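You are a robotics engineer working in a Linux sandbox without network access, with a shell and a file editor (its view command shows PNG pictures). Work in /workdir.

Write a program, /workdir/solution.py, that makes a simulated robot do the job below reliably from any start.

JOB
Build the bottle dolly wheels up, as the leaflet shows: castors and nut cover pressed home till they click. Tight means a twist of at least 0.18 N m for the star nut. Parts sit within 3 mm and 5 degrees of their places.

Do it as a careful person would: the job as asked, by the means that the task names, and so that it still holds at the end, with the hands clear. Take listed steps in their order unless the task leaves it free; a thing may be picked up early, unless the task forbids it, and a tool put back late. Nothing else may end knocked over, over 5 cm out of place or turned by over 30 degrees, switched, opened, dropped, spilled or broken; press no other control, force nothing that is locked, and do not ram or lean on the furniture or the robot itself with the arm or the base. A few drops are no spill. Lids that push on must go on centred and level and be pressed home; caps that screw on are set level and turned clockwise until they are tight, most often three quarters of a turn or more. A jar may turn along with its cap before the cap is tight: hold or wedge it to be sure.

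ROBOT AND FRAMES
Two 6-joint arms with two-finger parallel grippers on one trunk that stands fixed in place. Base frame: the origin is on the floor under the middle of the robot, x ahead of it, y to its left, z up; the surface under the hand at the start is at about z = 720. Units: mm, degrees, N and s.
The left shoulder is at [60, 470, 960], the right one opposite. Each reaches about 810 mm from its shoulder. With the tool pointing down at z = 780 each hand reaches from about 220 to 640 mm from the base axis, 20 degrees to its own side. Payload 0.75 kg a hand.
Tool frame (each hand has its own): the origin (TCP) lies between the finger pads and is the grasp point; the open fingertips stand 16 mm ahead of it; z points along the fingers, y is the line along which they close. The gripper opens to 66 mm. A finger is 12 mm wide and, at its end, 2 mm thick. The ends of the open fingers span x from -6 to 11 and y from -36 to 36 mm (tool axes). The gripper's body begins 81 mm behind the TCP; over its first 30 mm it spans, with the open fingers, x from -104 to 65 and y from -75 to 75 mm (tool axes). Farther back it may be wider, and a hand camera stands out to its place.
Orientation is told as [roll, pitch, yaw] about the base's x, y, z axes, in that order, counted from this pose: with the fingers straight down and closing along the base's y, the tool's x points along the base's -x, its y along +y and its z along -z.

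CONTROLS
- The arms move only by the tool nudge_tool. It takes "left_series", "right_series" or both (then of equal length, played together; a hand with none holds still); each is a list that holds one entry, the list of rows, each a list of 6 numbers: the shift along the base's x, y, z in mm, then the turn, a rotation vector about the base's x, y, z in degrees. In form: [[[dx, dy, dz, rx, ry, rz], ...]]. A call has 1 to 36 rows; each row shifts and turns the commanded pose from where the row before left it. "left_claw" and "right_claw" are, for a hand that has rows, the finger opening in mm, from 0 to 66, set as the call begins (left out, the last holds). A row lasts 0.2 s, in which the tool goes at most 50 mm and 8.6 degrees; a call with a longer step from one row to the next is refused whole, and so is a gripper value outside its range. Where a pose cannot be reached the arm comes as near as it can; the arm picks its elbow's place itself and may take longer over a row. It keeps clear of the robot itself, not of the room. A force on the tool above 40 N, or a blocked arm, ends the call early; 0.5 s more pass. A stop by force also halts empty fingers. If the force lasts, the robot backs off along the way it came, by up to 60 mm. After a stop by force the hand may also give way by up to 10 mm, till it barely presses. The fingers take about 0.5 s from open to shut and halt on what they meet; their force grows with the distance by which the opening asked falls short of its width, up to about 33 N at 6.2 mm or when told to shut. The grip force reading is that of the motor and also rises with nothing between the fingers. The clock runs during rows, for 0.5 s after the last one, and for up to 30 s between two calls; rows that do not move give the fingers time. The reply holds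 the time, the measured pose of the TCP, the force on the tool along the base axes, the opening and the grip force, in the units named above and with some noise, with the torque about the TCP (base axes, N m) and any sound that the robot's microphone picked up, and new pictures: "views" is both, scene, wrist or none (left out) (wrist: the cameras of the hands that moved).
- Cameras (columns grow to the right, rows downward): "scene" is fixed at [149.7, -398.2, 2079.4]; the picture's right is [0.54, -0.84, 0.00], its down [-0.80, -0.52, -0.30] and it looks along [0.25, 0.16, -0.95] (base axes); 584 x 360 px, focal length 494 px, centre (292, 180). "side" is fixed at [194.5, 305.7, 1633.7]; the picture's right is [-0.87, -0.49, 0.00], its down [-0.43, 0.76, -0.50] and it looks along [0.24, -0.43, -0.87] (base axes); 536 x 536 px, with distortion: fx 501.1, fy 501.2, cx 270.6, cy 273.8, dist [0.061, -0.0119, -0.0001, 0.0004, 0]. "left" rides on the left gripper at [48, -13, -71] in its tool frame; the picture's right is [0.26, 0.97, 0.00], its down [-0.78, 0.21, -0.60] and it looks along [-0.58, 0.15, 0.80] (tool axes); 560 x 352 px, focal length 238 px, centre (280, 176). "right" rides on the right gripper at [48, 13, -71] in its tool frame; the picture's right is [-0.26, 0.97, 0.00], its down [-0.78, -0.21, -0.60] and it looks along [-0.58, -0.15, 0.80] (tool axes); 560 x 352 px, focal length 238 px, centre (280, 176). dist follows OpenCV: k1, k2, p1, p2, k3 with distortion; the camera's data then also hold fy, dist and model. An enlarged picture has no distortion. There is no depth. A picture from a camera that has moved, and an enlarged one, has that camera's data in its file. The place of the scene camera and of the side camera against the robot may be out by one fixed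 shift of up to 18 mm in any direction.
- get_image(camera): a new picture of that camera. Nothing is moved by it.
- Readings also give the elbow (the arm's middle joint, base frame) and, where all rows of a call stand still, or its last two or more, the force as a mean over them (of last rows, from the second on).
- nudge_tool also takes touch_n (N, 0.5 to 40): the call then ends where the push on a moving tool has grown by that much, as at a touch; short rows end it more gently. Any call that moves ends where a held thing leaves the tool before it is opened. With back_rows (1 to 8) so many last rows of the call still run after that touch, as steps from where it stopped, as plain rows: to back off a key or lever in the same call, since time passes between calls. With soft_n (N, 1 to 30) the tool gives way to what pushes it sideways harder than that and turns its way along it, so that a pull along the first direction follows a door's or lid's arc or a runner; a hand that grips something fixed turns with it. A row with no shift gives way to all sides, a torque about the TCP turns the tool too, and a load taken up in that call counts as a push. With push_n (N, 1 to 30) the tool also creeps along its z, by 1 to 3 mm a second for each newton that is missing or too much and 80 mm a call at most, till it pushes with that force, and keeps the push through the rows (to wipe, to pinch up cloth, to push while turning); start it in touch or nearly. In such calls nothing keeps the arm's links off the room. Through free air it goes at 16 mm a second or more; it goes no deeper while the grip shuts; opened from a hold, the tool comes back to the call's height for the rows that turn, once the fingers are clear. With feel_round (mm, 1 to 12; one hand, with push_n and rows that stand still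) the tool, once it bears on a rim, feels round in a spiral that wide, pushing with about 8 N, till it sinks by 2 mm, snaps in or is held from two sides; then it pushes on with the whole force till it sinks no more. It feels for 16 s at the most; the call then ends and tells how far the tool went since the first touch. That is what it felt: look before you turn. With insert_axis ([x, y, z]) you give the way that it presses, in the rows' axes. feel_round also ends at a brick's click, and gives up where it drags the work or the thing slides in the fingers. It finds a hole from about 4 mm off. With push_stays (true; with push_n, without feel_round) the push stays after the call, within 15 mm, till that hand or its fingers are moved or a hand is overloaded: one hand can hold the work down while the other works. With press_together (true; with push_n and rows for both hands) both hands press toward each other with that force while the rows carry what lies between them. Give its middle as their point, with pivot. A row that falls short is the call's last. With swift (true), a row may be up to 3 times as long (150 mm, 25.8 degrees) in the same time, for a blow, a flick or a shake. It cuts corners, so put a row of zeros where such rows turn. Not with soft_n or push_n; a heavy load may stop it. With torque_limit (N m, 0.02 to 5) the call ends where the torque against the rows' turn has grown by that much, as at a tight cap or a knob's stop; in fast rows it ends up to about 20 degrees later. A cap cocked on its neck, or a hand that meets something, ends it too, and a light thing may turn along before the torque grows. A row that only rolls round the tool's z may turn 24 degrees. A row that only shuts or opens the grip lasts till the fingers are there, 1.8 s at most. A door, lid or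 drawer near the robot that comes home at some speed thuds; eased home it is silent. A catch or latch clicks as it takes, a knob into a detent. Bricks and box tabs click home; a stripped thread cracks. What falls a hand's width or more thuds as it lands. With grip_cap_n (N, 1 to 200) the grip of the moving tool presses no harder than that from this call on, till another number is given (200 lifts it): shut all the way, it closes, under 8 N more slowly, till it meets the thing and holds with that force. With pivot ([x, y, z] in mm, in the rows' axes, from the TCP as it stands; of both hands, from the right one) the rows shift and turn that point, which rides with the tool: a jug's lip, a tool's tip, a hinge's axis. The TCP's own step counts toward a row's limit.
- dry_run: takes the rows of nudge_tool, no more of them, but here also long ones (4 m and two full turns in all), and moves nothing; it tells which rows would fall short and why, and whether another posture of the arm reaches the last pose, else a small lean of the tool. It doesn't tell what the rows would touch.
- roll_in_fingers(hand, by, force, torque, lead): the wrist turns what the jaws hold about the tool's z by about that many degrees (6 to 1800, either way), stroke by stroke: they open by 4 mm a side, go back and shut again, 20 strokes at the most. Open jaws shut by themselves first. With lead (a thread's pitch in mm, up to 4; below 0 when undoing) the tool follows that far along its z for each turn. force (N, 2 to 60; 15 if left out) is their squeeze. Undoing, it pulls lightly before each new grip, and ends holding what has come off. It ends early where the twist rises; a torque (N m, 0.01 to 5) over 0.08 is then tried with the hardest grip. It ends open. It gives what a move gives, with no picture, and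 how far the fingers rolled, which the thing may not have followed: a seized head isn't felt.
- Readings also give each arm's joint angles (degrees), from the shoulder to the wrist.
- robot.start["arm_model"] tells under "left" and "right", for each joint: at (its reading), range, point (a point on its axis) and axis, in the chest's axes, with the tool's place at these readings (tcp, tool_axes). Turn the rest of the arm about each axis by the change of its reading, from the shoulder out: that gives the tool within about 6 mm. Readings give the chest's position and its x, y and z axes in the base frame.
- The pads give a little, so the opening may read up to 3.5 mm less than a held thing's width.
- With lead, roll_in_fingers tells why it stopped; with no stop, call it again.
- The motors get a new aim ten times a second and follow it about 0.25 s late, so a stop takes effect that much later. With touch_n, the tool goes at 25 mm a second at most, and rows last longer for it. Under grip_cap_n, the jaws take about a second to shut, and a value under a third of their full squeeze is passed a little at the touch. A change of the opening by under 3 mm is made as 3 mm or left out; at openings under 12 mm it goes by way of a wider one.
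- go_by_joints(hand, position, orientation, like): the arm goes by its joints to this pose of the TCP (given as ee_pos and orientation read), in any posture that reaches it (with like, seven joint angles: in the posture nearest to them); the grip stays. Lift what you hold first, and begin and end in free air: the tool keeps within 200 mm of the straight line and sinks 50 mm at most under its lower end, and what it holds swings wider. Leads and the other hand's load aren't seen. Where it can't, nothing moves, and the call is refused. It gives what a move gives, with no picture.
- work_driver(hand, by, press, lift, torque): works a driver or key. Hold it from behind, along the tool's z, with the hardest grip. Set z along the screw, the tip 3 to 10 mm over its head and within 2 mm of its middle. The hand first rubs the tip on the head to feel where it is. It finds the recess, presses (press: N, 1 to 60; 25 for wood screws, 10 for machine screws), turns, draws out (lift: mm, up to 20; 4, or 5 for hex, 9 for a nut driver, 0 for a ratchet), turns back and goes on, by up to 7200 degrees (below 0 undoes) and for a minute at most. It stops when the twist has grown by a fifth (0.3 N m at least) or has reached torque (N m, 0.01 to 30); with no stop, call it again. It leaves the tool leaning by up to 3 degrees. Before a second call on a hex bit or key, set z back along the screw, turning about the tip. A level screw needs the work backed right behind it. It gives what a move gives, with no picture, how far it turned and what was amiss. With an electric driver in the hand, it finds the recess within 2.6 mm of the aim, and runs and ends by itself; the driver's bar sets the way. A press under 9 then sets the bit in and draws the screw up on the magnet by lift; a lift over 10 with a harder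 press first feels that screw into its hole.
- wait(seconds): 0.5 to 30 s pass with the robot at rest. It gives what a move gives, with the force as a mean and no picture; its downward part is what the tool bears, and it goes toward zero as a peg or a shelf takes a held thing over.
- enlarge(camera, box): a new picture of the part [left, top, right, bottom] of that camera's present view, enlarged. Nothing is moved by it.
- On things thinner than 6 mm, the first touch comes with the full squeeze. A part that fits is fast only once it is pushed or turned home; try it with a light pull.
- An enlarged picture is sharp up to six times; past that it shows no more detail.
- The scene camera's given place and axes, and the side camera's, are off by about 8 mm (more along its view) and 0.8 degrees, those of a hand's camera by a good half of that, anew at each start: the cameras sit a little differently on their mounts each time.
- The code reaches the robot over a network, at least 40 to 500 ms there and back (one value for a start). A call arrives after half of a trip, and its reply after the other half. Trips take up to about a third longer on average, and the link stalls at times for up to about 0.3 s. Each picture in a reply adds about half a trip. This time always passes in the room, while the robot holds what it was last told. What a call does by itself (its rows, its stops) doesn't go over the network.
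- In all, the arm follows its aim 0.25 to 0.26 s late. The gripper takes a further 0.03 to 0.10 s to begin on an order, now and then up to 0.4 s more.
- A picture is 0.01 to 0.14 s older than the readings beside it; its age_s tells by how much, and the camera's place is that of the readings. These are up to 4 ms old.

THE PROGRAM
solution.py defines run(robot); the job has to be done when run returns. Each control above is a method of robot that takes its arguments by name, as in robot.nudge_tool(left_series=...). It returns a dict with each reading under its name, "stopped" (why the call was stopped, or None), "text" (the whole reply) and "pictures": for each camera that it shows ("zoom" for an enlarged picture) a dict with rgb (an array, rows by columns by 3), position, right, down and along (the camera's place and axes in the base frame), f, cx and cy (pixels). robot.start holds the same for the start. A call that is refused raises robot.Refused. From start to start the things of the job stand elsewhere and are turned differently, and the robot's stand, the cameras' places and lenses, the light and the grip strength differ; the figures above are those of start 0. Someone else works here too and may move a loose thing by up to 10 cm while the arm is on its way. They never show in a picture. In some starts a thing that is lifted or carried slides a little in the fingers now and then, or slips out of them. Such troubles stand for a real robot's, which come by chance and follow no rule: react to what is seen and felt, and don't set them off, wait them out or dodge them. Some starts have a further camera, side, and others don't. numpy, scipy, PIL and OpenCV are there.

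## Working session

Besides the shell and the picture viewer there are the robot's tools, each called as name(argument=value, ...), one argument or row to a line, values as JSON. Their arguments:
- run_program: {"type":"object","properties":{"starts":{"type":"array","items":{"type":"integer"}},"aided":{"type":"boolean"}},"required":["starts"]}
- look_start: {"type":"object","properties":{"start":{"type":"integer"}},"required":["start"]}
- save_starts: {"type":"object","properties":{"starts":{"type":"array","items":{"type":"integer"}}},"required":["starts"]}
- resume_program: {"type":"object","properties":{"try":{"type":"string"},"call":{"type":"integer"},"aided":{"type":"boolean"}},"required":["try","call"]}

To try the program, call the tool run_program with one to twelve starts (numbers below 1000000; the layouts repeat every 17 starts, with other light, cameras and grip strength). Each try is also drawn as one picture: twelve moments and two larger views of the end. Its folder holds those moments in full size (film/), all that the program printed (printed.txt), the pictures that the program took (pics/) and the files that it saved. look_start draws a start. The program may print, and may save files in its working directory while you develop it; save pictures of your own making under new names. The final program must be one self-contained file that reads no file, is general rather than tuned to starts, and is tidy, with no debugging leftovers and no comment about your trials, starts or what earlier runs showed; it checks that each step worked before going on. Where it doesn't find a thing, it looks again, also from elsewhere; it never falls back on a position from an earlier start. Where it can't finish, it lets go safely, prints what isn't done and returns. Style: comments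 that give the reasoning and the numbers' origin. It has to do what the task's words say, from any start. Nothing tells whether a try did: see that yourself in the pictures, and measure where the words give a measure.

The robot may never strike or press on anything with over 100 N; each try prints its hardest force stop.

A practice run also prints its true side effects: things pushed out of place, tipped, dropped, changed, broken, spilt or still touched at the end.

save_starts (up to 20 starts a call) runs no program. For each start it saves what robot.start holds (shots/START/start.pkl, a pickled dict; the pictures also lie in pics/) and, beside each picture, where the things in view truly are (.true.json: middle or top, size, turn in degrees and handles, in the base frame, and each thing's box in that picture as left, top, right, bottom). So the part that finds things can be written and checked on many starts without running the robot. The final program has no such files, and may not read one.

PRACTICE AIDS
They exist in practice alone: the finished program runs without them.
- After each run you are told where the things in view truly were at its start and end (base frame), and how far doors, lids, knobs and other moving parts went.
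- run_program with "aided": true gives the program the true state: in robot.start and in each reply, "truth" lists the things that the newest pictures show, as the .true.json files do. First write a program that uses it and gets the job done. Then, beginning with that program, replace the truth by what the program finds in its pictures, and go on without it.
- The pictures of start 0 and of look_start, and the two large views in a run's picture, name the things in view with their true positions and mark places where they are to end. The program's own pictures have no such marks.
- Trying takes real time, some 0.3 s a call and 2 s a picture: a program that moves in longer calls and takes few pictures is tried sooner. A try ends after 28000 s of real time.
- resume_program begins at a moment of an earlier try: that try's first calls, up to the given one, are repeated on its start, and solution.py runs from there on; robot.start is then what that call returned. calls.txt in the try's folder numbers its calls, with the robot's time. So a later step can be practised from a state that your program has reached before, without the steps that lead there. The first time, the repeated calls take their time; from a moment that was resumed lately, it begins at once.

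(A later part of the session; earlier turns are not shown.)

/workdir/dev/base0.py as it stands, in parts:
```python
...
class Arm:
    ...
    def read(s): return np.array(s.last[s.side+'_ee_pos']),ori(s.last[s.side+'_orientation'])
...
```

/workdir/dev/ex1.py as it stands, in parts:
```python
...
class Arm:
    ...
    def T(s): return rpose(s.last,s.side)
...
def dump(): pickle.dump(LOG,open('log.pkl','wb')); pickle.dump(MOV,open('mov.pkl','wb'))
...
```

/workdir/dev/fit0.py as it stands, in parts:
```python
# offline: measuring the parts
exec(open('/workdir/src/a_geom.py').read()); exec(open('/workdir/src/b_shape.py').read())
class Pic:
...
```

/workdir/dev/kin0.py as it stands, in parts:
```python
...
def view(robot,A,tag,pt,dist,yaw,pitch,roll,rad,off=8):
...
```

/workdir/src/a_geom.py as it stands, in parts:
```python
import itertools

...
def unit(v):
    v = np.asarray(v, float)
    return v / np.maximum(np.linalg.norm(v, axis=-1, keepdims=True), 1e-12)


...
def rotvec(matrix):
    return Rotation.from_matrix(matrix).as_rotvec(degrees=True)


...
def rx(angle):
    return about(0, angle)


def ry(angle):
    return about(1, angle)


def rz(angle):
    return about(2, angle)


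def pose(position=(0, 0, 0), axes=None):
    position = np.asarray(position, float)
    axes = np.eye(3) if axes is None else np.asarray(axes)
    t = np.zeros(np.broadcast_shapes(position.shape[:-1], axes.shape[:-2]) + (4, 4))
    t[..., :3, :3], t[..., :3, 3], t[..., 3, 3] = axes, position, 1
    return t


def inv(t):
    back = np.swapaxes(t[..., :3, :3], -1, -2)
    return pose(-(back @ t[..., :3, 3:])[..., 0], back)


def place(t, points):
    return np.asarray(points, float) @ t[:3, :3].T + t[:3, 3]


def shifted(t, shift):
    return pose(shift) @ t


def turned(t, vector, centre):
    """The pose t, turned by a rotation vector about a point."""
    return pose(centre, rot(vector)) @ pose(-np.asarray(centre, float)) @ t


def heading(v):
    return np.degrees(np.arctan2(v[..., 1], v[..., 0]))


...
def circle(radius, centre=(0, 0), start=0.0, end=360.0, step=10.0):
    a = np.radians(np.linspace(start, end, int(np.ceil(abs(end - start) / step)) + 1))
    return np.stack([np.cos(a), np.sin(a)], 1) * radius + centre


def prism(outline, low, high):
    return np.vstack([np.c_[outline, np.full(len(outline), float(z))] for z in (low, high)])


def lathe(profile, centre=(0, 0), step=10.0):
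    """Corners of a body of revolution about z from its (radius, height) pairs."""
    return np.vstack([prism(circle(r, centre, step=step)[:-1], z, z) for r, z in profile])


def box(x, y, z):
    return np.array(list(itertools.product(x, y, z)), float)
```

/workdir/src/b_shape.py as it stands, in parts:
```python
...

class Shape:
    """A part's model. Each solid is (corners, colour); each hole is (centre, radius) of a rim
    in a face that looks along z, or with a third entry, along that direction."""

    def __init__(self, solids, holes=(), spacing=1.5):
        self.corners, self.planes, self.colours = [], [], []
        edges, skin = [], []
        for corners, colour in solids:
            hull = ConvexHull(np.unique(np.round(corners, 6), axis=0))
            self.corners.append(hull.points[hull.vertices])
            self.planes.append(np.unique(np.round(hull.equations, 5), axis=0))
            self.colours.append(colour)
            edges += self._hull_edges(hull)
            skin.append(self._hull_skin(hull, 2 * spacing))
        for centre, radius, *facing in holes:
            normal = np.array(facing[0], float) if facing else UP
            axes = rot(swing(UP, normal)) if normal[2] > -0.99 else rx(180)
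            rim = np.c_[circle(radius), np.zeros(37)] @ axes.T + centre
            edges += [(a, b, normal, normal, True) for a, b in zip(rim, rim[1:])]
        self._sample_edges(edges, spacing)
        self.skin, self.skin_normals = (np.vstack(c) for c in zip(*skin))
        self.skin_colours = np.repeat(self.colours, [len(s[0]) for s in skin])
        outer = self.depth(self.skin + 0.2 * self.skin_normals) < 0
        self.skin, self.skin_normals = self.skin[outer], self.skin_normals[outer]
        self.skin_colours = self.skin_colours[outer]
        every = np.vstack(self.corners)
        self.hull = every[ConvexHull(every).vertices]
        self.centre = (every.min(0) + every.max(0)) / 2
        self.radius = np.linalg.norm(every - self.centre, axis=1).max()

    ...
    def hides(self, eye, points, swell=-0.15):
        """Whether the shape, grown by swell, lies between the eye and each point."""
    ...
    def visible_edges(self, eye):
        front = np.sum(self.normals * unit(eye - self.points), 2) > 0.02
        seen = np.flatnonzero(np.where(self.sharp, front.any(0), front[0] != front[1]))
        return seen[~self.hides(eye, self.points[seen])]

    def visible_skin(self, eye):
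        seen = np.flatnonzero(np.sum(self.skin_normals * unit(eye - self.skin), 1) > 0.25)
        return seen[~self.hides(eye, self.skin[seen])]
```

View /workdir/view/a.png

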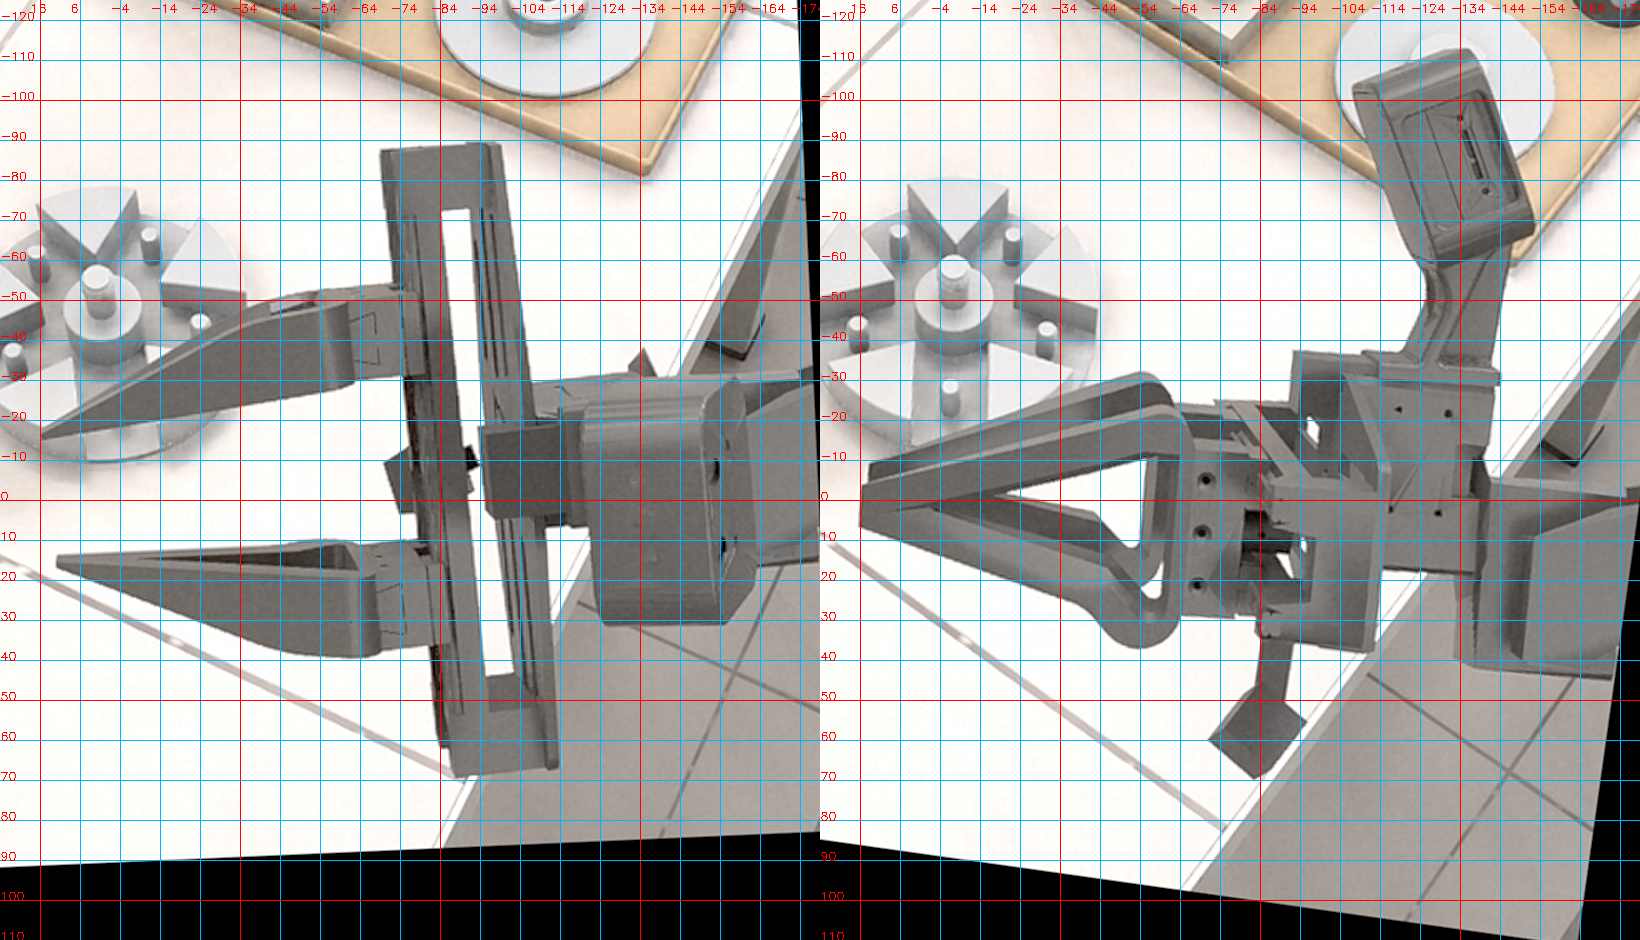

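```bash
cd /workdir
cat > src/d_vision.py <<'E'


# ---------------------------------------------------------------------------------------------
# Vision: parts are found by matching their models' edges and colours to a picture.
# ---------------------------------------------------------------------------------------------

def ramp(value, low, high):
    return np.clip((value - low) / (high - low), 0, 1)


def camera_pose(data):
    u, _, v = np.linalg.svd(np.array([data['right'], data['down'], data['along']]).T)
    return pose(data['position'], u @ v)


def sample(image, pixels):
    pixels = pixels.astype(np.float32)
    return cv2.remap(image, pixels[..., 0], pixels[..., 1], cv2.INTER_LINEAR,
                     borderMode=cv2.BORDER_REPLICATE)


class Picture:
    """An undistorted picture, its camera's pose, and the (shape, pose) pairs that may be in
    the way of what is looked for."""

    def __init__(self, data, camera, blockers=()):
        self.rgb, self.pose, self.blockers = data['rgb'], camera, list(blockers)
        self.f, self.centre = data['f'], np.array([data['cx'], data['cy']]) - 0.5
        self.size = np.array(self.rgb.shape[1::-1])
        # On a log scale an edge is as strong in shade as in sunlight.
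        self.log = cv2.GaussianBlur(np.log(self.rgb.astype(np.float32) + 25), (0, 0), 0.8)

    @functools.cached_property
    def colours(self):
        """For each paint, how well each pixel suits it. The ranges overlap generously, for the
        light's colour and strength vary."""
        r, g, b = np.moveaxis(cv2.GaussianBlur(self.rgb.astype(np.float32) + 8, (0, 0), 0.8), 2, 0)
        warmth, light = (r - b) / (r + b), (r + g + b) / 3
        neutral = ramp(warmth, 0.30, 0.20) * ramp(warmth, -0.22, -0.12)
        return {'yellow': ramp(warmth, 0.42, 0.58) * ramp(r, 70, 110),
                'blue': ramp(warmth, -0.10, -0.22) * ramp((b - g) / (b + g), 0.02, 0.07),
                'brown': ramp(warmth, 0.12, 0.22) * ramp(warmth, 0.62, 0.50),
                'dark': ramp(light, 115, 80) * ramp(np.abs(warmth), 0.36, 0.24),
                'tyre': neutral * ramp(light, 45, 70) * ramp(light, 190, 150),
                'grey': neutral * ramp(light, 60, 95)}

    def project(self, points):
        v = (points - self.pose[:3, 3]) @ self.pose[:3, :3]
        return v[..., :2] / np.maximum(v[..., 2:], 1e-3) * self.f + self.centre

    def shows(self, points):
        """Which of the points are in the frame and not hidden."""
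        pixels = self.project(points)
        free = ((pixels > 3) & (pixels < self.size - 4)).all(1)
        for shape, where in self.blockers:
            back = inv(where)
            free[free] = ~shape.hides(place(back, self.pose[:3, 3]), place(back, points[free]), 0.8)
        return free

    def scale(self, point):
        """Pixels per mm at a point."""
        return self.f / max((point - self.pose[:3, 3]) @ self.pose[:3, 2], 1)


def offset(a, b, centre):
    """Shift and turn, about the body's point centre, that take pose b to pose a."""
    return np.r_[place(a, centre) - place(b, centre), rotvec(a[:3, :3] @ b[:3, :3].T)]


def moved(t, step, centre):
    return shifted(turned(t, step[3:], place(t, centre)), step[:3])


class Sighting:
    """A fitted pose. edges and colour are the shares of the visible edges and surface that the
    picture bears out, seen is the share of the edges that were in view, and information is the
    inverse covariance of the pose that the picture alone gives."""

    def __init__(self, where, edges=0.0, colour=0.0, seen=0.0, information=None):
        self.pose, self.edges, self.colour, self.seen = where, edges, colour, seen
        self.information = information

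    @property
    def score(self):
        return (2 * self.edges + self.colour) / 3


def edge_evidence(picture, shape, where, reach):
    """Searches across each visible model edge for steps in brightness. Returns the places of
    the steps (pixels), their strengths (0 to 1), how a change of pose moves each edge, each
    sample's length in pixels, and the share of the edges in view."""
    index = shape.visible_edges(place(inv(where), picture.pose[:3, 3]))
    free = picture.shows(place(where, shape.points[index]))
    seen = shape.lengths[index][free].sum() / max(shape.lengths[index].sum(), 1e-9)
    index = index[free]
    if len(index) < 12:
        return None
    points = place(where, shape.points[index])
    pixels = picture.project(points)
    along = (picture.project(points + 0.1 * shape.tangents[index] @ where[:3, :3].T) - pixels) * 10
    lengths, along = np.linalg.norm(along, axis=1) * shape.lengths[index], unit(along)
    across = along[:, ::-1] * [1, -1]
    steps = np.arange(-reach - 2, reach + 3)
    line = pixels[:, None] + steps[:, None] * across[:, None]
    profile = sum(sample(picture.log, line + k * along[:, None]) for k in (-1.5, 0, 1.5)) / 3
    slope = np.linalg.norm(profile[:, 2:] - profile[:, :-2], axis=2) / 2
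    a, b, c = slope[:, :-2], slope[:, 1:-1], slope[:, 2:]
    peak = (b > a) & (b >= c)
    places = steps[2:-2] + peak * 0.5 * (a - c) / np.minimum(a - 2 * b + c, -1e-9)
    strengths = peak * b ** 2 / (b ** 2 + 0.03 ** 2)  # 0.03 a pixel is well over the grain
    v = place(inv(picture.pose), points)
    pull = np.c_[across, -np.sum(across * v[:, :2], 1) / v[:, 2]] * picture.f / v[:, 2:]
    pull = pull @ picture.pose[:3, :3].T
    jacobian = np.c_[pull, np.radians(np.cross(points - place(where, shape.centre), pull))]
    return places, strengths, jacobian, lengths, seen


def colour_match(picture, shape, where):
    index = shape.visible_skin(place(inv(where), picture.pose[:3, 3]))
    index = index[picture.shows(place(where, shape.skin[index]))]
    pixels = picture.project(place(where, shape.skin[index]))
    shares, weights = [0.0], [1e-3]
    for paint, suits in picture.colours.items():
        own = pixels[shape.skin_colours[index] == paint]
        if len(own):
            shares.append(sample(suits, own[None]).mean())
            weights.append(len(own) ** 0.5)  # small patches tell as much as they can
    return np.average(shares, weights=weights)


def fit(picture, shape, where, spread, prior=None, capture=4.0):
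    """Fits a pose to the picture's edges, from at most about capture mm off. The edges pull
    first from afar and then from ever nearer. spread is the doubt about the prior pose: six
    standard deviations along and about the base's axes, or a covariance."""
    prior = where if prior is None else prior
    spread = np.asarray(spread, float)
    stiffness = np.diag(spread ** -2) if spread.ndim == 1 else np.linalg.inv(spread)
    widest = np.clip(capture * picture.scale(place(where, shape.centre)) / 1.5, 1.5, 14)
    for width in np.geomspace(widest, 1.0, 2 + int(np.log(widest) / np.log(1.7))):
        evidence = edge_evidence(picture, shape, where, int(2.5 * width + 2))
        if evidence is None:
            return Sighting(where)
        places, strengths, jacobian, lengths, seen = evidence
        pull_back, step = stiffness @ offset(prior, where, shape.centre), np.zeros(6)
        for _ in range(6):
            votes = strengths * np.exp(-0.5 * ((places - (jacobian @ step)[:, None]) / width) ** 2)
            total = votes.sum(1)
            # Errors along an edge go together: count one measurement for every 20 pixels.
            weights = total / (total + 0.3) * lengths / 20 / (0.7 * width) ** 2
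            information = jacobian.T @ (jacobian * weights[:, None])
            targets = np.sum(votes * places, 1) / (total + 1e-9)
            step = np.linalg.solve(information + stiffness, jacobian.T @ (weights * targets) + pull_back)
        where = moved(where, step, shape.centre)
    support = (strengths * np.exp(-0.5 * ((places - (jacobian @ step)[:, None]) / 1.2) ** 2)).max(1)
    return Sighting(where, np.average(support, weights=lengths), colour_match(picture, shape, where),
                    seen, information)


def plan_features(picture, centre, height, half, grain):
    """The picture as seen on a level plane at this height, in cells of grain mm: eight layers
    for edges by their direction, then one for each paint."""
    ticks = np.arange(-half, half + 1) * grain
    grid = np.stack([*np.meshgrid(ticks + centre[0], ticks + centre[1], indexing='ij'),
                     np.full((len(ticks),) * 2, height)], -1)
    pixels = picture.project(grid)
    blur = max(0.3, 0.4 * grain * picture.scale(np.r_[centre[:2], height]))
    plan = sample(cv2.GaussianBlur(picture.log, (0, 0), blur), pixels)
    gx, gy = cv2.Sobel(plan, -1, 0, 1) / 8, cv2.Sobel(plan, -1, 1, 0) / 8
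    energy = np.sum(gx * gx + gy * gy, 2) + 0.04 ** 2
    c, s = np.sum(gx * gx - gy * gy, 2) / energy, np.sum(2 * gx * gy, 2) / energy
    edges = [np.maximum(c * np.cos(a) + s * np.sin(a), 0) ** 2 for a in np.arange(8) * np.pi / 4]
    edges = np.array([cv2.GaussianBlur(cv2.dilate(e.astype(np.float32), None), (0, 0), 0.8) for e in edges])
    paints = [sample(cv2.GaussianBlur(p, (0, 0), blur), pixels) for p in picture.colours.values()]
    # Print and clutter have edges in all directions, so only the excess in one direction counts.
    layers = np.concatenate([1.5 * (edges - 0.7 * edges.mean(0)), paints]).astype(np.float32)
    coarse = grid[::4, ::4]
    free = picture.shows(coarse.reshape(-1, 3)).reshape(coarse.shape[:2])
    hidden = ~np.kron(free, np.ones((4, 4), bool))[:len(ticks), :len(ticks)]
    layers[:8, hidden], layers[8:, hidden] = 0.15, 0.3
    return layers


def template(picture, shape, where, height, grain):
    """The layers, cells (from the shape's centre) and weights at which plan_features should be
    high when the shape has this pose."""
    eye, middle = picture.pose[:3, 3], place(where, shape.centre)
    edges, skin, paints, weights = shape.sketch(place(inv(where), eye))

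    def on_plane(points):
        points = place(where, points)
        return (eye + (points - eye) * (height - eye[2]) / (points[:, 2:] - eye[2]) - middle)[:, :2]

    spots = on_plane(shape.points[edges])
    ways = heading(on_plane(shape.points[edges] + 0.1 * shape.tangents[edges]) - spots) + 90
    layers = np.r_[np.round(ways / 22.5) % 8, 8 + paints].astype(int)
    cells = np.round(np.vstack([spots, on_plane(shape.skin[skin])]) / grain).astype(int)
    return layers, cells, np.r_[np.full(len(edges), 0.6 / len(edges)), 0.4 * weights].astype(np.float32)


def sweep(picture, shape, stances, centre, reach, count):
    """Tries each stance (a pose, of which the turn and height count) at every place within
    reach of centre, and returns the count best as (score, pose)."""
    grain = np.clip(shape.radius / 22, 1.0, 2.5)
    height = np.mean([place(s, shape.centre)[2] for s in stances])
    # One template serves for a tile so small that the view's direction changes by 10 degrees.
    distance = np.linalg.norm(picture.pose[:3, 3] - [*centre[:2], height])
    tiles = int(np.ceil(reach / (0.18 * distance)))
    span = int(np.ceil(reach / tiles / grain / 2)) * 2
    rim = int(2.2 * shape.radius / grain)
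    half = span + rim
    i, j = (a.ravel() for a in np.meshgrid(*[np.arange(-span, span + 1, 2 if reach > 15 else 1)] * 2))
    found = []
    for tile in itertools.product((np.arange(tiles) * 2 + 1 - tiles) * reach / tiles, repeat=2):
        middle = np.r_[np.asarray(centre[:2]) + tile, height]
        corners = middle + box((-span * grain, 0, span * grain), (-span * grain, 0, span * grain), (0,))
        if not picture.shows(corners).any():
            continue
        layers, side = plan_features(picture, middle, height, half, grain).ravel(), 2 * half + 1
        best, which, poses = np.full(len(i), -1.0), np.zeros(len(i), int), []
        for k, stance in enumerate(stances):
            poses.append(shifted(stance, [*(middle - place(stance, shape.centre))[:2], 0]))
            kinds, cells, weights = template(picture, shape, poses[-1], height, grain)
            cells = np.clip(cells, -rim, rim) + half
            scores = layers[(i * side + j)[:, None] + ((kinds * side + cells[:, 0]) * side + cells[:, 1])] @ weights
            top = scores.argmax()
            found.append((scores[top], shifted(poses[k], [i[top] * grain, j[top] * grain, 0])))
            which[scores > best], best = k, np.maximum(best, scores)
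        for _ in range(count):
            top = best.argmax()
            found.append((best[top], shifted(poses[which[top]], [i[top] * grain, j[top] * grain, 0])))
            best[np.hypot(i - i[top], j - j[top]) * grain < 14] = -1
    return sorted(found, key=lambda f: -f[0])
E
python - <<'E'
import re
s=open('/workdir/src/a_geom.py').read()
if 'functools' not in s: open('/workdir/src/a_geom.py','w').write(s.replace('import itertools','import functools\nimport itertools'))
s=open('/workdir/src/b_shape.py').read()
if 'def sketch' not in s:
    s=s.replace("class Shape:","PAINTS = ('yellow', 'blue', 'brown', 'dark', 'tyre', 'grey')\n\n\nclass Shape:")
    s=s.replace("        self.corners, self.planes, self.colours = [], [], []\n","        self.corners, self.planes, self.colours, self._sketches = [], [], [], {}\n")
    s+='''
    def sketch(self, eye):
        """A few edge and skin samples that show from about this direction, with the skin samples'
        paints and weights. They are kept, since a search asks for the same directions again."""
        key = tuple(np.round(unit(eye - self.centre) * 6).astype(int))
        if key not in self._sketches:
            eye = self.centre + unit(key) * np.linalg.norm(eye - self.centre)
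            edges, skin = self.visible_edges(eye), self.visible_skin(eye)
            groups = [skin[self.skin_colours[skin] == paint] for paint in PAINTS]
            groups = [thinned(g, min(24, int(2 * len(g) ** 0.5))) for g in groups]
            paints = np.repeat(np.arange(len(PAINTS)), [len(g) for g in groups])
            self._sketches[key] = (thinned(edges, 90), np.concatenate(groups), paints,
                                   np.full(len(paints), 1 / max(len(paints), 1)))
        return self._sketches[key]


def thinned(items, count):
    return items[np.linspace(0, len(items) - 1, min(count, len(items))).astype(int)]
'''
    open('/workdir/src/b_shape.py','w').write(s)
E
cat > dev/v0.py <<'E'
import pickle,time,json,sys
for f in ('a_geom','b_shape','d_vision'): exec(open(f'/workdir/src/{f}.py').read())
np.set_printoptions(linewidth=200,suppress=True,precision=2)
def draw(pic,shape,T,sc=1,col=(255,0,0),im=None):
    if im is None: im=cv2.resize(pic.rgb,None,fx=sc,fy=sc,interpolation=cv2.INTER_CUBIC)
    i=shape.visible_edges(place(inv(T),pic.pose[:3,3])); P=place(T,shape.points[i])
    for u,ok in zip((pic.project(P)+.5)*sc-.5,pic.shows(P)):
        if abs(u).max()<5000: cv2.circle(im,tuple(np.round(u*16).astype(int)),10,col if ok else (0,255,255),-1,cv2.LINE_AA,4)
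    return im
def sheet(ims,cols,fn='/workdir/view/a.png',sc=1):
    if sc!=1: ims=[cv2.resize(i,None,fx=sc,fy=sc,interpolation=cv2.INTER_AREA) for i in ims]
    H=max(i.shape[0] for i in ims); W=max(i.shape[1] for i in ims)
    M=np.zeros(((len(ims)+cols-1)//cols*H,cols*W,3),np.uint8)
    for k,im in enumerate(ims): M[k//cols*H:k//cols*H+im.shape[0],k%cols*W:k%cols*W+im.shape[1]]=im
    cv2.imwrite(fn,M[...,::-1])
def dims(make,par,obs,free,rounds=4,sg=1.5,spread=(20,20,20,8,8,8)):
    from scipy.spatial import cKDTree
    par=dict(par)
    for rd in range(rounds):
        sh=make(**par); alt={k:make(**{**par,k:par[k]+0.15}) for k in free}
        H=np.eye(len(free))*0.3; g=np.zeros(len(free)); scs=[]; mv={}
        for k,a in alt.items():
            d,j=cKDTree(np.c_[a.points,a.normals.sum(0)*2]).query(np.c_[sh.points,sh.normals.sum(0)*2]); v=a.points[j]-sh.points
            v-=a.tangents[j]*(v*a.tangents[j]).sum(1)[:,None]; v[np.linalg.norm(v,axis=1)>0.5]=0; mv[k]=v/0.15
        for o in obs:
            pic=o[0]; s_=fit(pic,sh,o[1],spread,capture=1.5); o[1]=T=s_.pose; scs.append(s_.edges)
            i=sh.visible_edges(place(inv(T),pic.pose[:3,3])); i=i[pic.shows(place(T,sh.points[i]))]
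            off,s,J,ln,_=edge_evidence(pic,sh,T,8)
            D=np.stack([(J[:,:3]*(mv[k][i]@T[:3,:3].T)).sum(1) for k in free],1)
            w=s*np.exp(-0.5*(off/sg)**2); W=w.sum(1); tg=(w*off).sum(1)/(W+1e-9); W=W/(W+0.3)
            Q=np.linalg.solve(J.T@(J*W[:,None])+np.eye(6)*1e-2,J.T@(np.c_[D,tg]*W[:,None])); E=np.c_[D,tg]-J@Q
            H+=E[:,:-1].T@(E[:,:-1]*W[:,None]); g+=E[:,:-1].T@(W*E[:,-1])
        x=np.clip(np.linalg.solve(H,g),-1,1)
        for k,v in zip(free,x): par[k]+=v
    print('score',np.round(scs,2)); print({k:(round(float(par[k]),2),round(float(e),2)) for k,e in zip(free,np.sqrt(np.diag(np.linalg.inv(H))))})
    return par
SIDE=pose(axes=rx(90))
def mk_castor(sr=5,sl=18,cr=12,cz=23,x0=-12,x1=12,bz=26,hw=14,iw=11.5,wx=10,wz=52,er=9,wr=20,ww=9,wb=3,yr=13,ex=10,ez=51,ar=3,tc=1.0):
    S=[(lathe([(sr-tc,0),(sr,1.5),(sr,sl)],step=20),'steel'),(lathe([(cr,sl),(cr,cz)],step=15),'steel')]
    out=np.vstack([circle(er,(ex,ez),0,180,15),[(x0,cz),(x1,cz)]])
    S+=[(place(SIDE,prism(out,s*iw,s*hw)),'dark') for s in(1,-1)]
    S.append((box((x0,x1),(-iw,iw),(cz,bz)),'dark'))
    a=np.radians([0,22,45,68,90]); prof=[(wr-wb+wb*np.cos(t),s*(ww-wb+wb*np.sin(t))) for t in a for s in(1,-1)]
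    S.append((place(SIDE,lathe(prof,(wx,wz))),'tyre'))
    S.append((place(SIDE,lathe([(yr,-ww-0.25),(yr,ww+0.25)],(wx,wz))),'yellow'))
    return Shape(S,[((wx,s*hw,wz),ar,(0,s,0)) for s in(1,-1)],spacing=1)
E
cat > dev/t1.py <<'E'
exec(open('/workdir/dev/v0.py').read())
t=time.time(); C=mk_castor(); print(time.time()-t,len(C.points),len(C.skin),C.centre,C.radius)
def rest(shape,R,z): return pose([0,0,z-(shape.hull@R.T)[:,2].min()],R)
lying=[rest(C,rz(y)@ry(t)@rz(r),721) for y in range(0,360,15) for t in (70,90,110) for r in range(0,360,30)]
up=[rest(C,rz(y),726) for y in range(0,360,15)]
obs=[];ims=[]
for s in (2,4,13):
    L=pickle.load(open(f'/workdir/runs/006_start{s}/log.pkl','rb'))
    for tag,o in L[68:]:
        c=o['castor']
        if c['tilt']<45 and s!=2: continue
        pic=Picture(o['pic'],camera_pose(o['pic'])); t=time.time()
        F=sweep(pic,C,lying if c['tilt']>45 else up,c['centre'],30,1); t1=time.time()-t
        R=[fit(pic,C,T,(20,20,20,15,15,15),capture=3) for _,T in F[:8]]; k=int(np.argmax([r.score for r in R])); b=R[k]
        print(s,c['tilt'],'%.1f %.1f'%(t1,time.time()-t-t1),'sw %.2f'%F[k][0],k,'%.2f %.2f'%(b.edges,b.colour))
        obs.append([pic,b.pose,b.edges]); ims.append(draw(pic,C,b.pose))
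pickle.dump([(dict(rgb=p.rgb,f=p.f,cx=p.centre[0]+.5,cy=p.centre[1]+.5),p.pose,T,e) for p,T,e in obs],open('/workdir/dev/castorobs.pkl','wb'))
sheet(ims,7,sc=0.45)
E
python dev/t1.py
```

```text
0.14658308029174805 3292 2492 [ 9.  0. 36.] 38.27531841800928
2 90 1.5 0.2 sw 0.68 3 0.67 0.88
2 90 1.3 0.2 sw 0.79 0 0.59 0.91
2 90 0.5 0.2 sw 0.71 0 0.51 0.76
2 90 0.5 0.2 sw 0.73 0 0.64 0.88
2 0 0.1 0.2 sw 0.74 0 0.68 0.89
2 0 0.2 0.2 sw 0.70 5 0.71 0.93
2 0 0.0 0.2 sw 0.83 0 0.74 0.97
2 0 0.2 0.2 sw 0.66 3 0.74 0.89
2 93 0.8 0.2 sw 0.72 2 0.61 0.89
2 93 0.3 0.2 sw 0.63 3 0.43 0.83
2 93 0.2 0.2 sw 0.72 3 0.60 0.83
2 93 0.2 0.2 sw 0.68 5 0.60 0.90
2 0 0.0 0.2 sw 0.78 2 0.64 0.90
2 0 0.0 0.2 sw 0.67 0 0.42 0.88
2 0 0.0 0.2 sw 0.84 0 0.77 0.93
2 0 0.0 0.2 sw 0.70 4 0.60 0.85
2 0 0.0 0.2 sw 0.69 2 0.57 0.83
2 0 0.0 0.2 sw 0.56 3 0.41 0.63
2 0 0.0 0.2 sw 0.67 2 0.70 0.99
2 0 0.1 0.2 sw 0.65 2 0.43 0.84
4 96 0.2 0.3 sw 0.63 2 0.60 0.83
4 96 0.2 0.2 sw 0.62 7 0.62 0.81
4 96 0.6 0.2 sw 0.67 7 0.60 0.89
4 96 0.6 0.2 sw 0.66 4 0.62 0.85
4 95 0.2 0.2 sw 0.72 3 0.71 0.90
4 95 0.3 0.2 sw 0.72 0 0.61 0.83
4 95 0.2 0.2 sw 0.76 0 0.71 0.92
4 95 0.2 0.2 sw 0.67 3 0.63 0.87
4 94 0.2 0.2 sw 0.69 3 0.62 0.89
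4 94 0.2 0.2 sw 0.65 2 0.57 0.70
4 94 0.2 0.2 sw 0.62 6 0.60 0.79
4 94 0.2 0.2 sw 0.62 5 0.60 0.73
13 90 0.2 0.2 sw 0.66 3 0.59 0.80
13 90 0.2 0.2 sw 0.73 0 0.68 0.82
13 90 0.2 0.2 sw 0.76 0 0.61 0.88
13 90 0.2 0.2 sw 0.68 3 0.65 0.81
13 90 0.2 0.2 sw 0.73 0 0.61 0.82
13 90 0.2 0.2 sw 0.59 4 0.67 0.65
13 90 0.2 0.2 sw 0.71 6 0.55 0.76
13 90 0.2 0.2 sw 0.70 3 0.57 0.85
13 95 0.2 0.2 sw 0.69 4 0.70 0.79
13 95 0.2 0.2 sw 0.66 6 0.73 0.75
13 95 0.2 0.2 sw 0.79 0 0.73 0.91
13 95 0.2 0.2 sw 0.65 3 0.72 0.77
```

View /workdir/view/a.png

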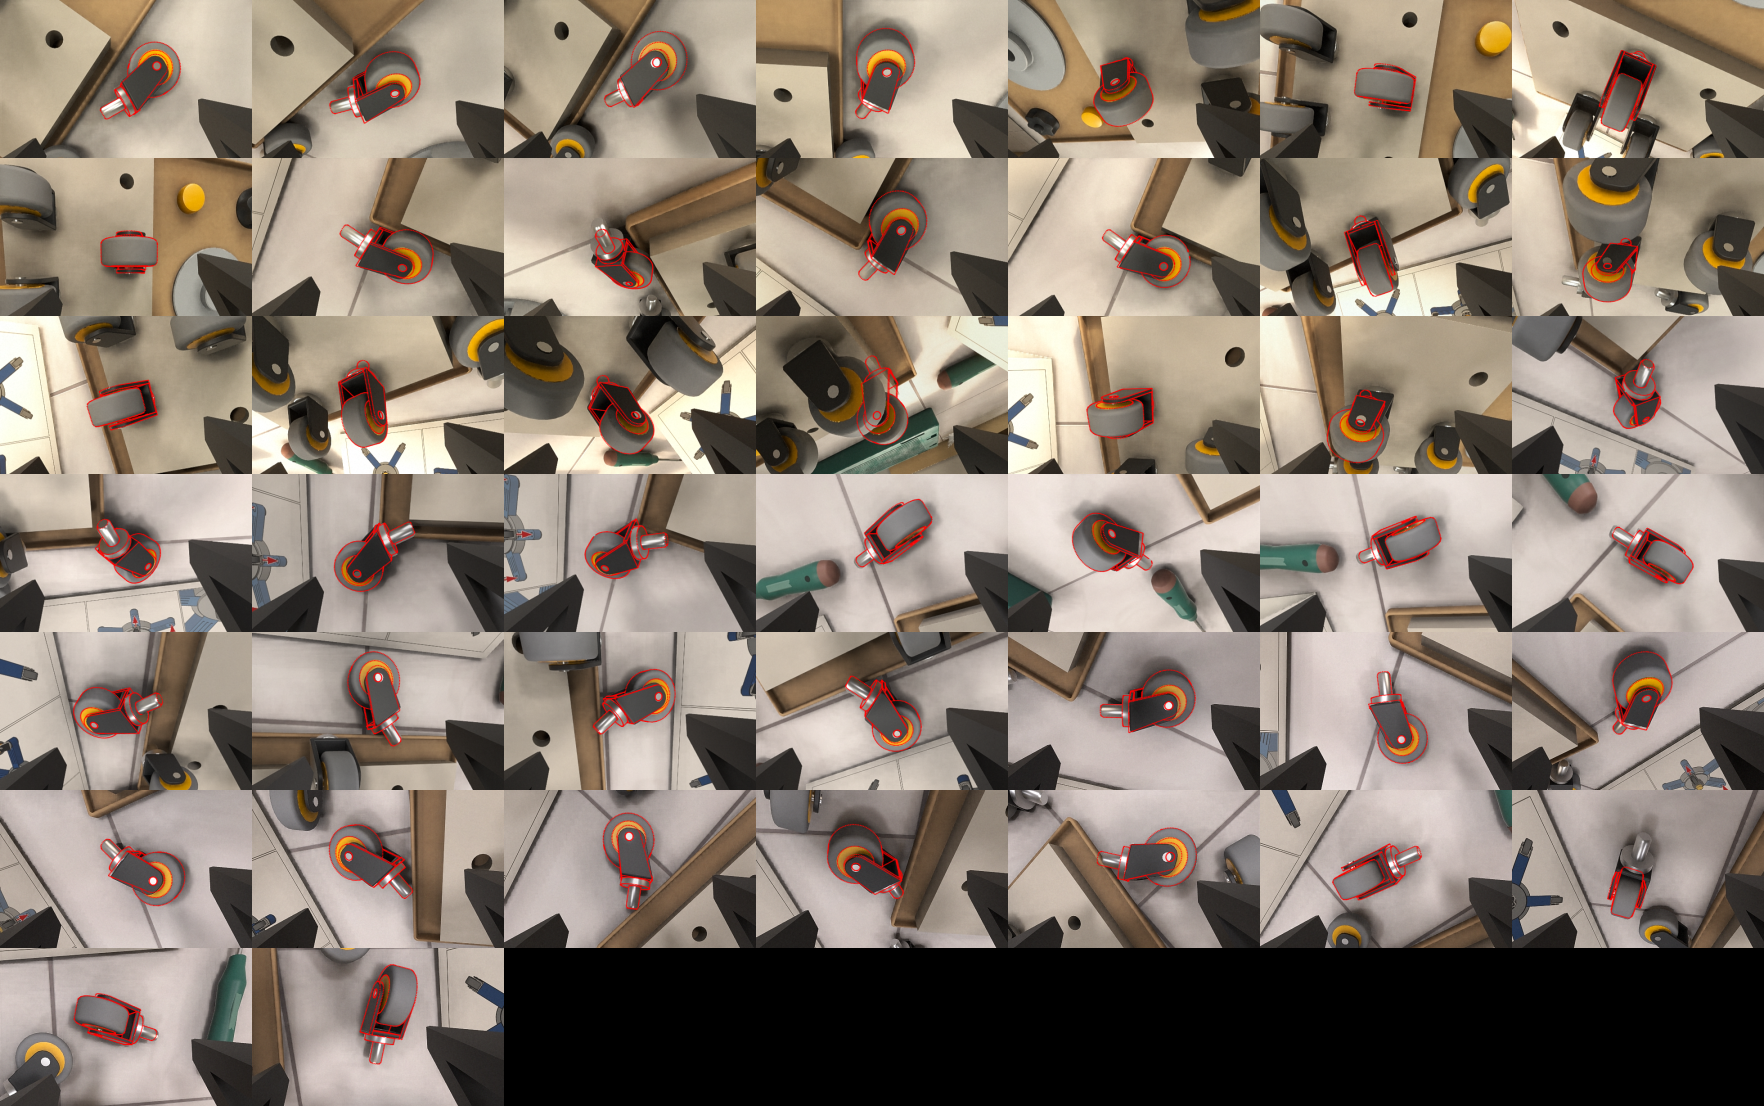

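```bash
cd /workdir; cat > dev/t2.py <<'E'
exec(open('/workdir/dev/v0.py').read())
O=pickle.load(open('dev/castorobs.pkl','rb'))
obs=[[Picture(d,c),T] for d,c,T,e in O if e>0.5]
par=dict(sr=5,sl=18,cr=12,cz=23,x0=-12,x1=12,bz=26,hw=14,iw=11.5,wx=10,wz=52,er=9,wr=20,ww=9,wb=3,yr=13,ex=10,ez=51,ar=3)
par=dims(mk_castor,par,obs,[k for k in par if k not in('wz',)],rounds=7)
C=mk_castor(**par)
ims=[]
for i in (0,2,6,9,21,23,24,31):
    p,T=obs[i]; T=fit(p,C,T,(20,20,20,8,8,8),capture=1.5).pose; u=p.project(place(T,C.centre)).astype(int); u=np.clip(u,110,p.size-110)
    ims.append(draw(p,C,T,2)[2*u[1]-210:2*u[1]+210,2*u[0]-210:2*u[0]+210])
sheet(ims,4)
E
python dev/t2.py
```

```text
score [0.73 0.79 0.75 0.77 0.73 0.87 0.81 0.78 0.76 0.76 0.76 0.64 0.81 0.72 0.73 0.82 0.75 0.8  0.75 0.73 0.81 0.77 0.82 0.73 0.76 0.81 0.75 0.75 0.83 0.86 0.77 0.84 0.84 0.8  0.76 0.79 0.75 0.73 0.84
 0.81]
{'sr': (5.4, 0.01), 'sl': (17.93, 0.02), 'cr': (12.93, 0.02), 'cz': (23.99, 0.02), 'x0': (-12.29, 0.02), 'x1': (13.06, 0.03), 'bz': (27.03, 0.02), 'hw': (13.88, 0.01), 'iw': (11.14, 0.01), 'wx': (9.83, 0.04), 'er': (10.65, 0.02), 'wr': (20.05, 0.02), 'ww': (9.15, 0.01), 'wb': (3.21, 0.04), 'yr': (13.43, 0.01), 'ex': (7.66, 0.03), 'ez': (49.04, 0.03), 'ar': (3.05, 0.01)}
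```

View /workdir/view/a.png

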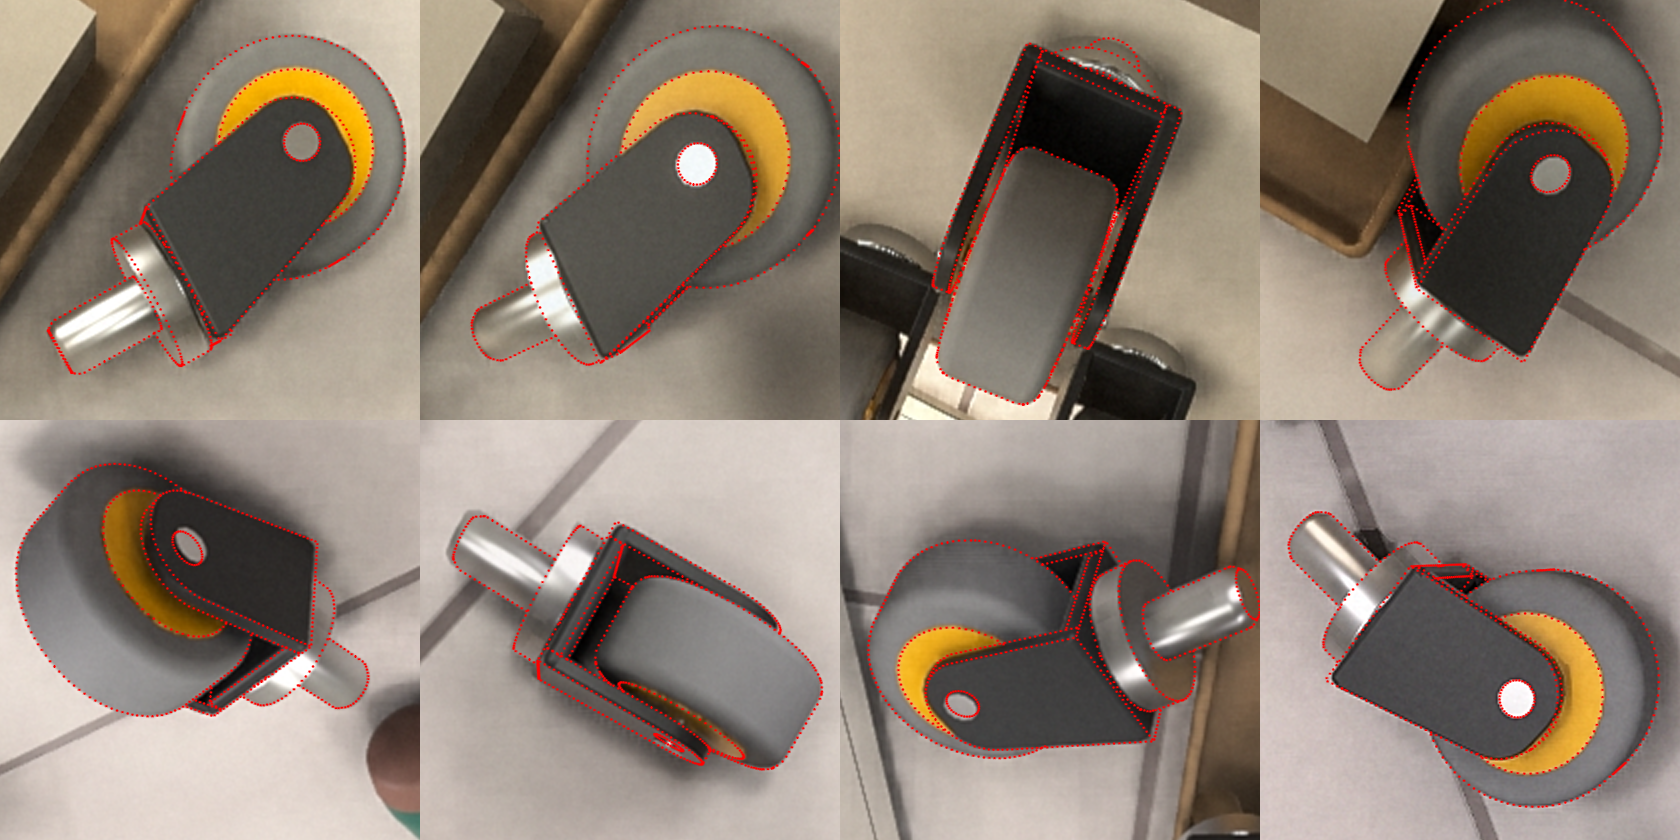

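```bash
cd /workdir; cat > dev/t3.py <<'E'
exec(open('/workdir/dev/v0.py').read())
def tray(a,b,fl,h,w):
    S=[(box((-a,a),(-b,b),(0,fl)),'brown')]
    for s in(1,-1): S+=[(box((s*a,s*(a-w)),(-b,b),(fl,h)),'brown'),(box((-a+w,a-w),(s*b,s*(b-w)),(fl,h)),'brown')]
    return S
def mk_at(a=155,b=103,fl=4,h=11,w=3): return Shape(tray(a,b,fl,h,w),spacing=4)
def mk_ct(a=155,b=105,fl=4,h=11,w=3,x0=8,x1=135,by=100,bz=24,h0=35,h1=105,hr=6):
    return Shape(tray(a,b,fl,h,w)+[(box((x0,x1),(-by,by),(fl,bz)),'beige')],[((h0,y,bz),hr) for y in(-62,0,62)]+[((h1,y,bz),hr) for y in(-31,31)],spacing=4)
A=mk_at(); C=mk_ct(); oa=[];oc=[]
for s in range(37):
    st=pickle.load(open(f'shots/{s}/start.pkl','rb')); T=[]
    for c in('scene','side','left','right'): T+=json.load(open(f'shots/{s}/pics/000_{c}.true.json'))['things']
    arms=np.unique([t['centre']+[t['yaw']] for t in T if t['name']=='dolly arm'],axis=0); pl=[t for t in T if t['name']=='clamp plate']
    for cam in('left','right','side'):
        d=st['pictures'][cam]; d=dict(d)
        if 'dist' in d and d['dist'] is not None:
            K=np.array([[d['f'],0,d['cx']-.5],[0,d['fy'],d['cy']-.5],[0,0,1]]); K2=K.copy(); K2[1,1]=d['f']; d['rgb']=cv2.undistort(d['rgb'],K,np.array(d['dist']),None,K2)
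        pic=Picture(d,camera_pose(d))
        for sh,o,P in((A,oa,pose([*arms[:,:2].mean(0),720],rz(arms[0,3]+90)) if len(arms)==5 else None),(C,oc,pose([*pl[0]['centre'][:2],720],rz(pl[0]['yaw']+90))@pose([75,-40,0]) if pl else None)):
            if P is None or pic.shows(place(P,sh.hull)).mean()<0.9: continue
            F=sweep(pic,sh,[P@pose(axes=rz(y)) for y in(-6,-3,0,3,6)],P[:3,3],40,1)
            r=max([fit(pic,sh,T_,(20,20,20,3,3,5),capture=8) for _,T_ in F[:3]],key=lambda r:r.edges)
            if r.edges>0.42: o.append([pic,r.pose])
print(len(oa),len(oc))
pa=dict(a=155,b=103,fl=4,h=11,w=3); pc=dict(a=155,b=105,fl=4,h=11,w=3,x0=8,x1=135,by=100,bz=24,h0=35,h1=105,hr=6)
pickle.dump([[(dict(rgb=p.rgb,f=p.f,cx=p.centre[0]+.5,cy=p.centre[1]+.5),p.pose,T) for p,T in o] for o in(oa,oc)],open('dev/trayobs.pkl','wb'))
def crop(p,sh,T):
    u=np.clip(p.project(place(T,sh.centre)).astype(int),110,p.size-110); return draw(p,sh,T,2)[2*u[1]-210:2*u[1]+210,2*u[0]-210:2*u[0]+210]
sheet([crop(p,A,T) for p,T in oa[:4]]+[crop(p,C,T) for p,T in oc[:8]],4)
E
python dev/t3.py
```

```text
59 32
```

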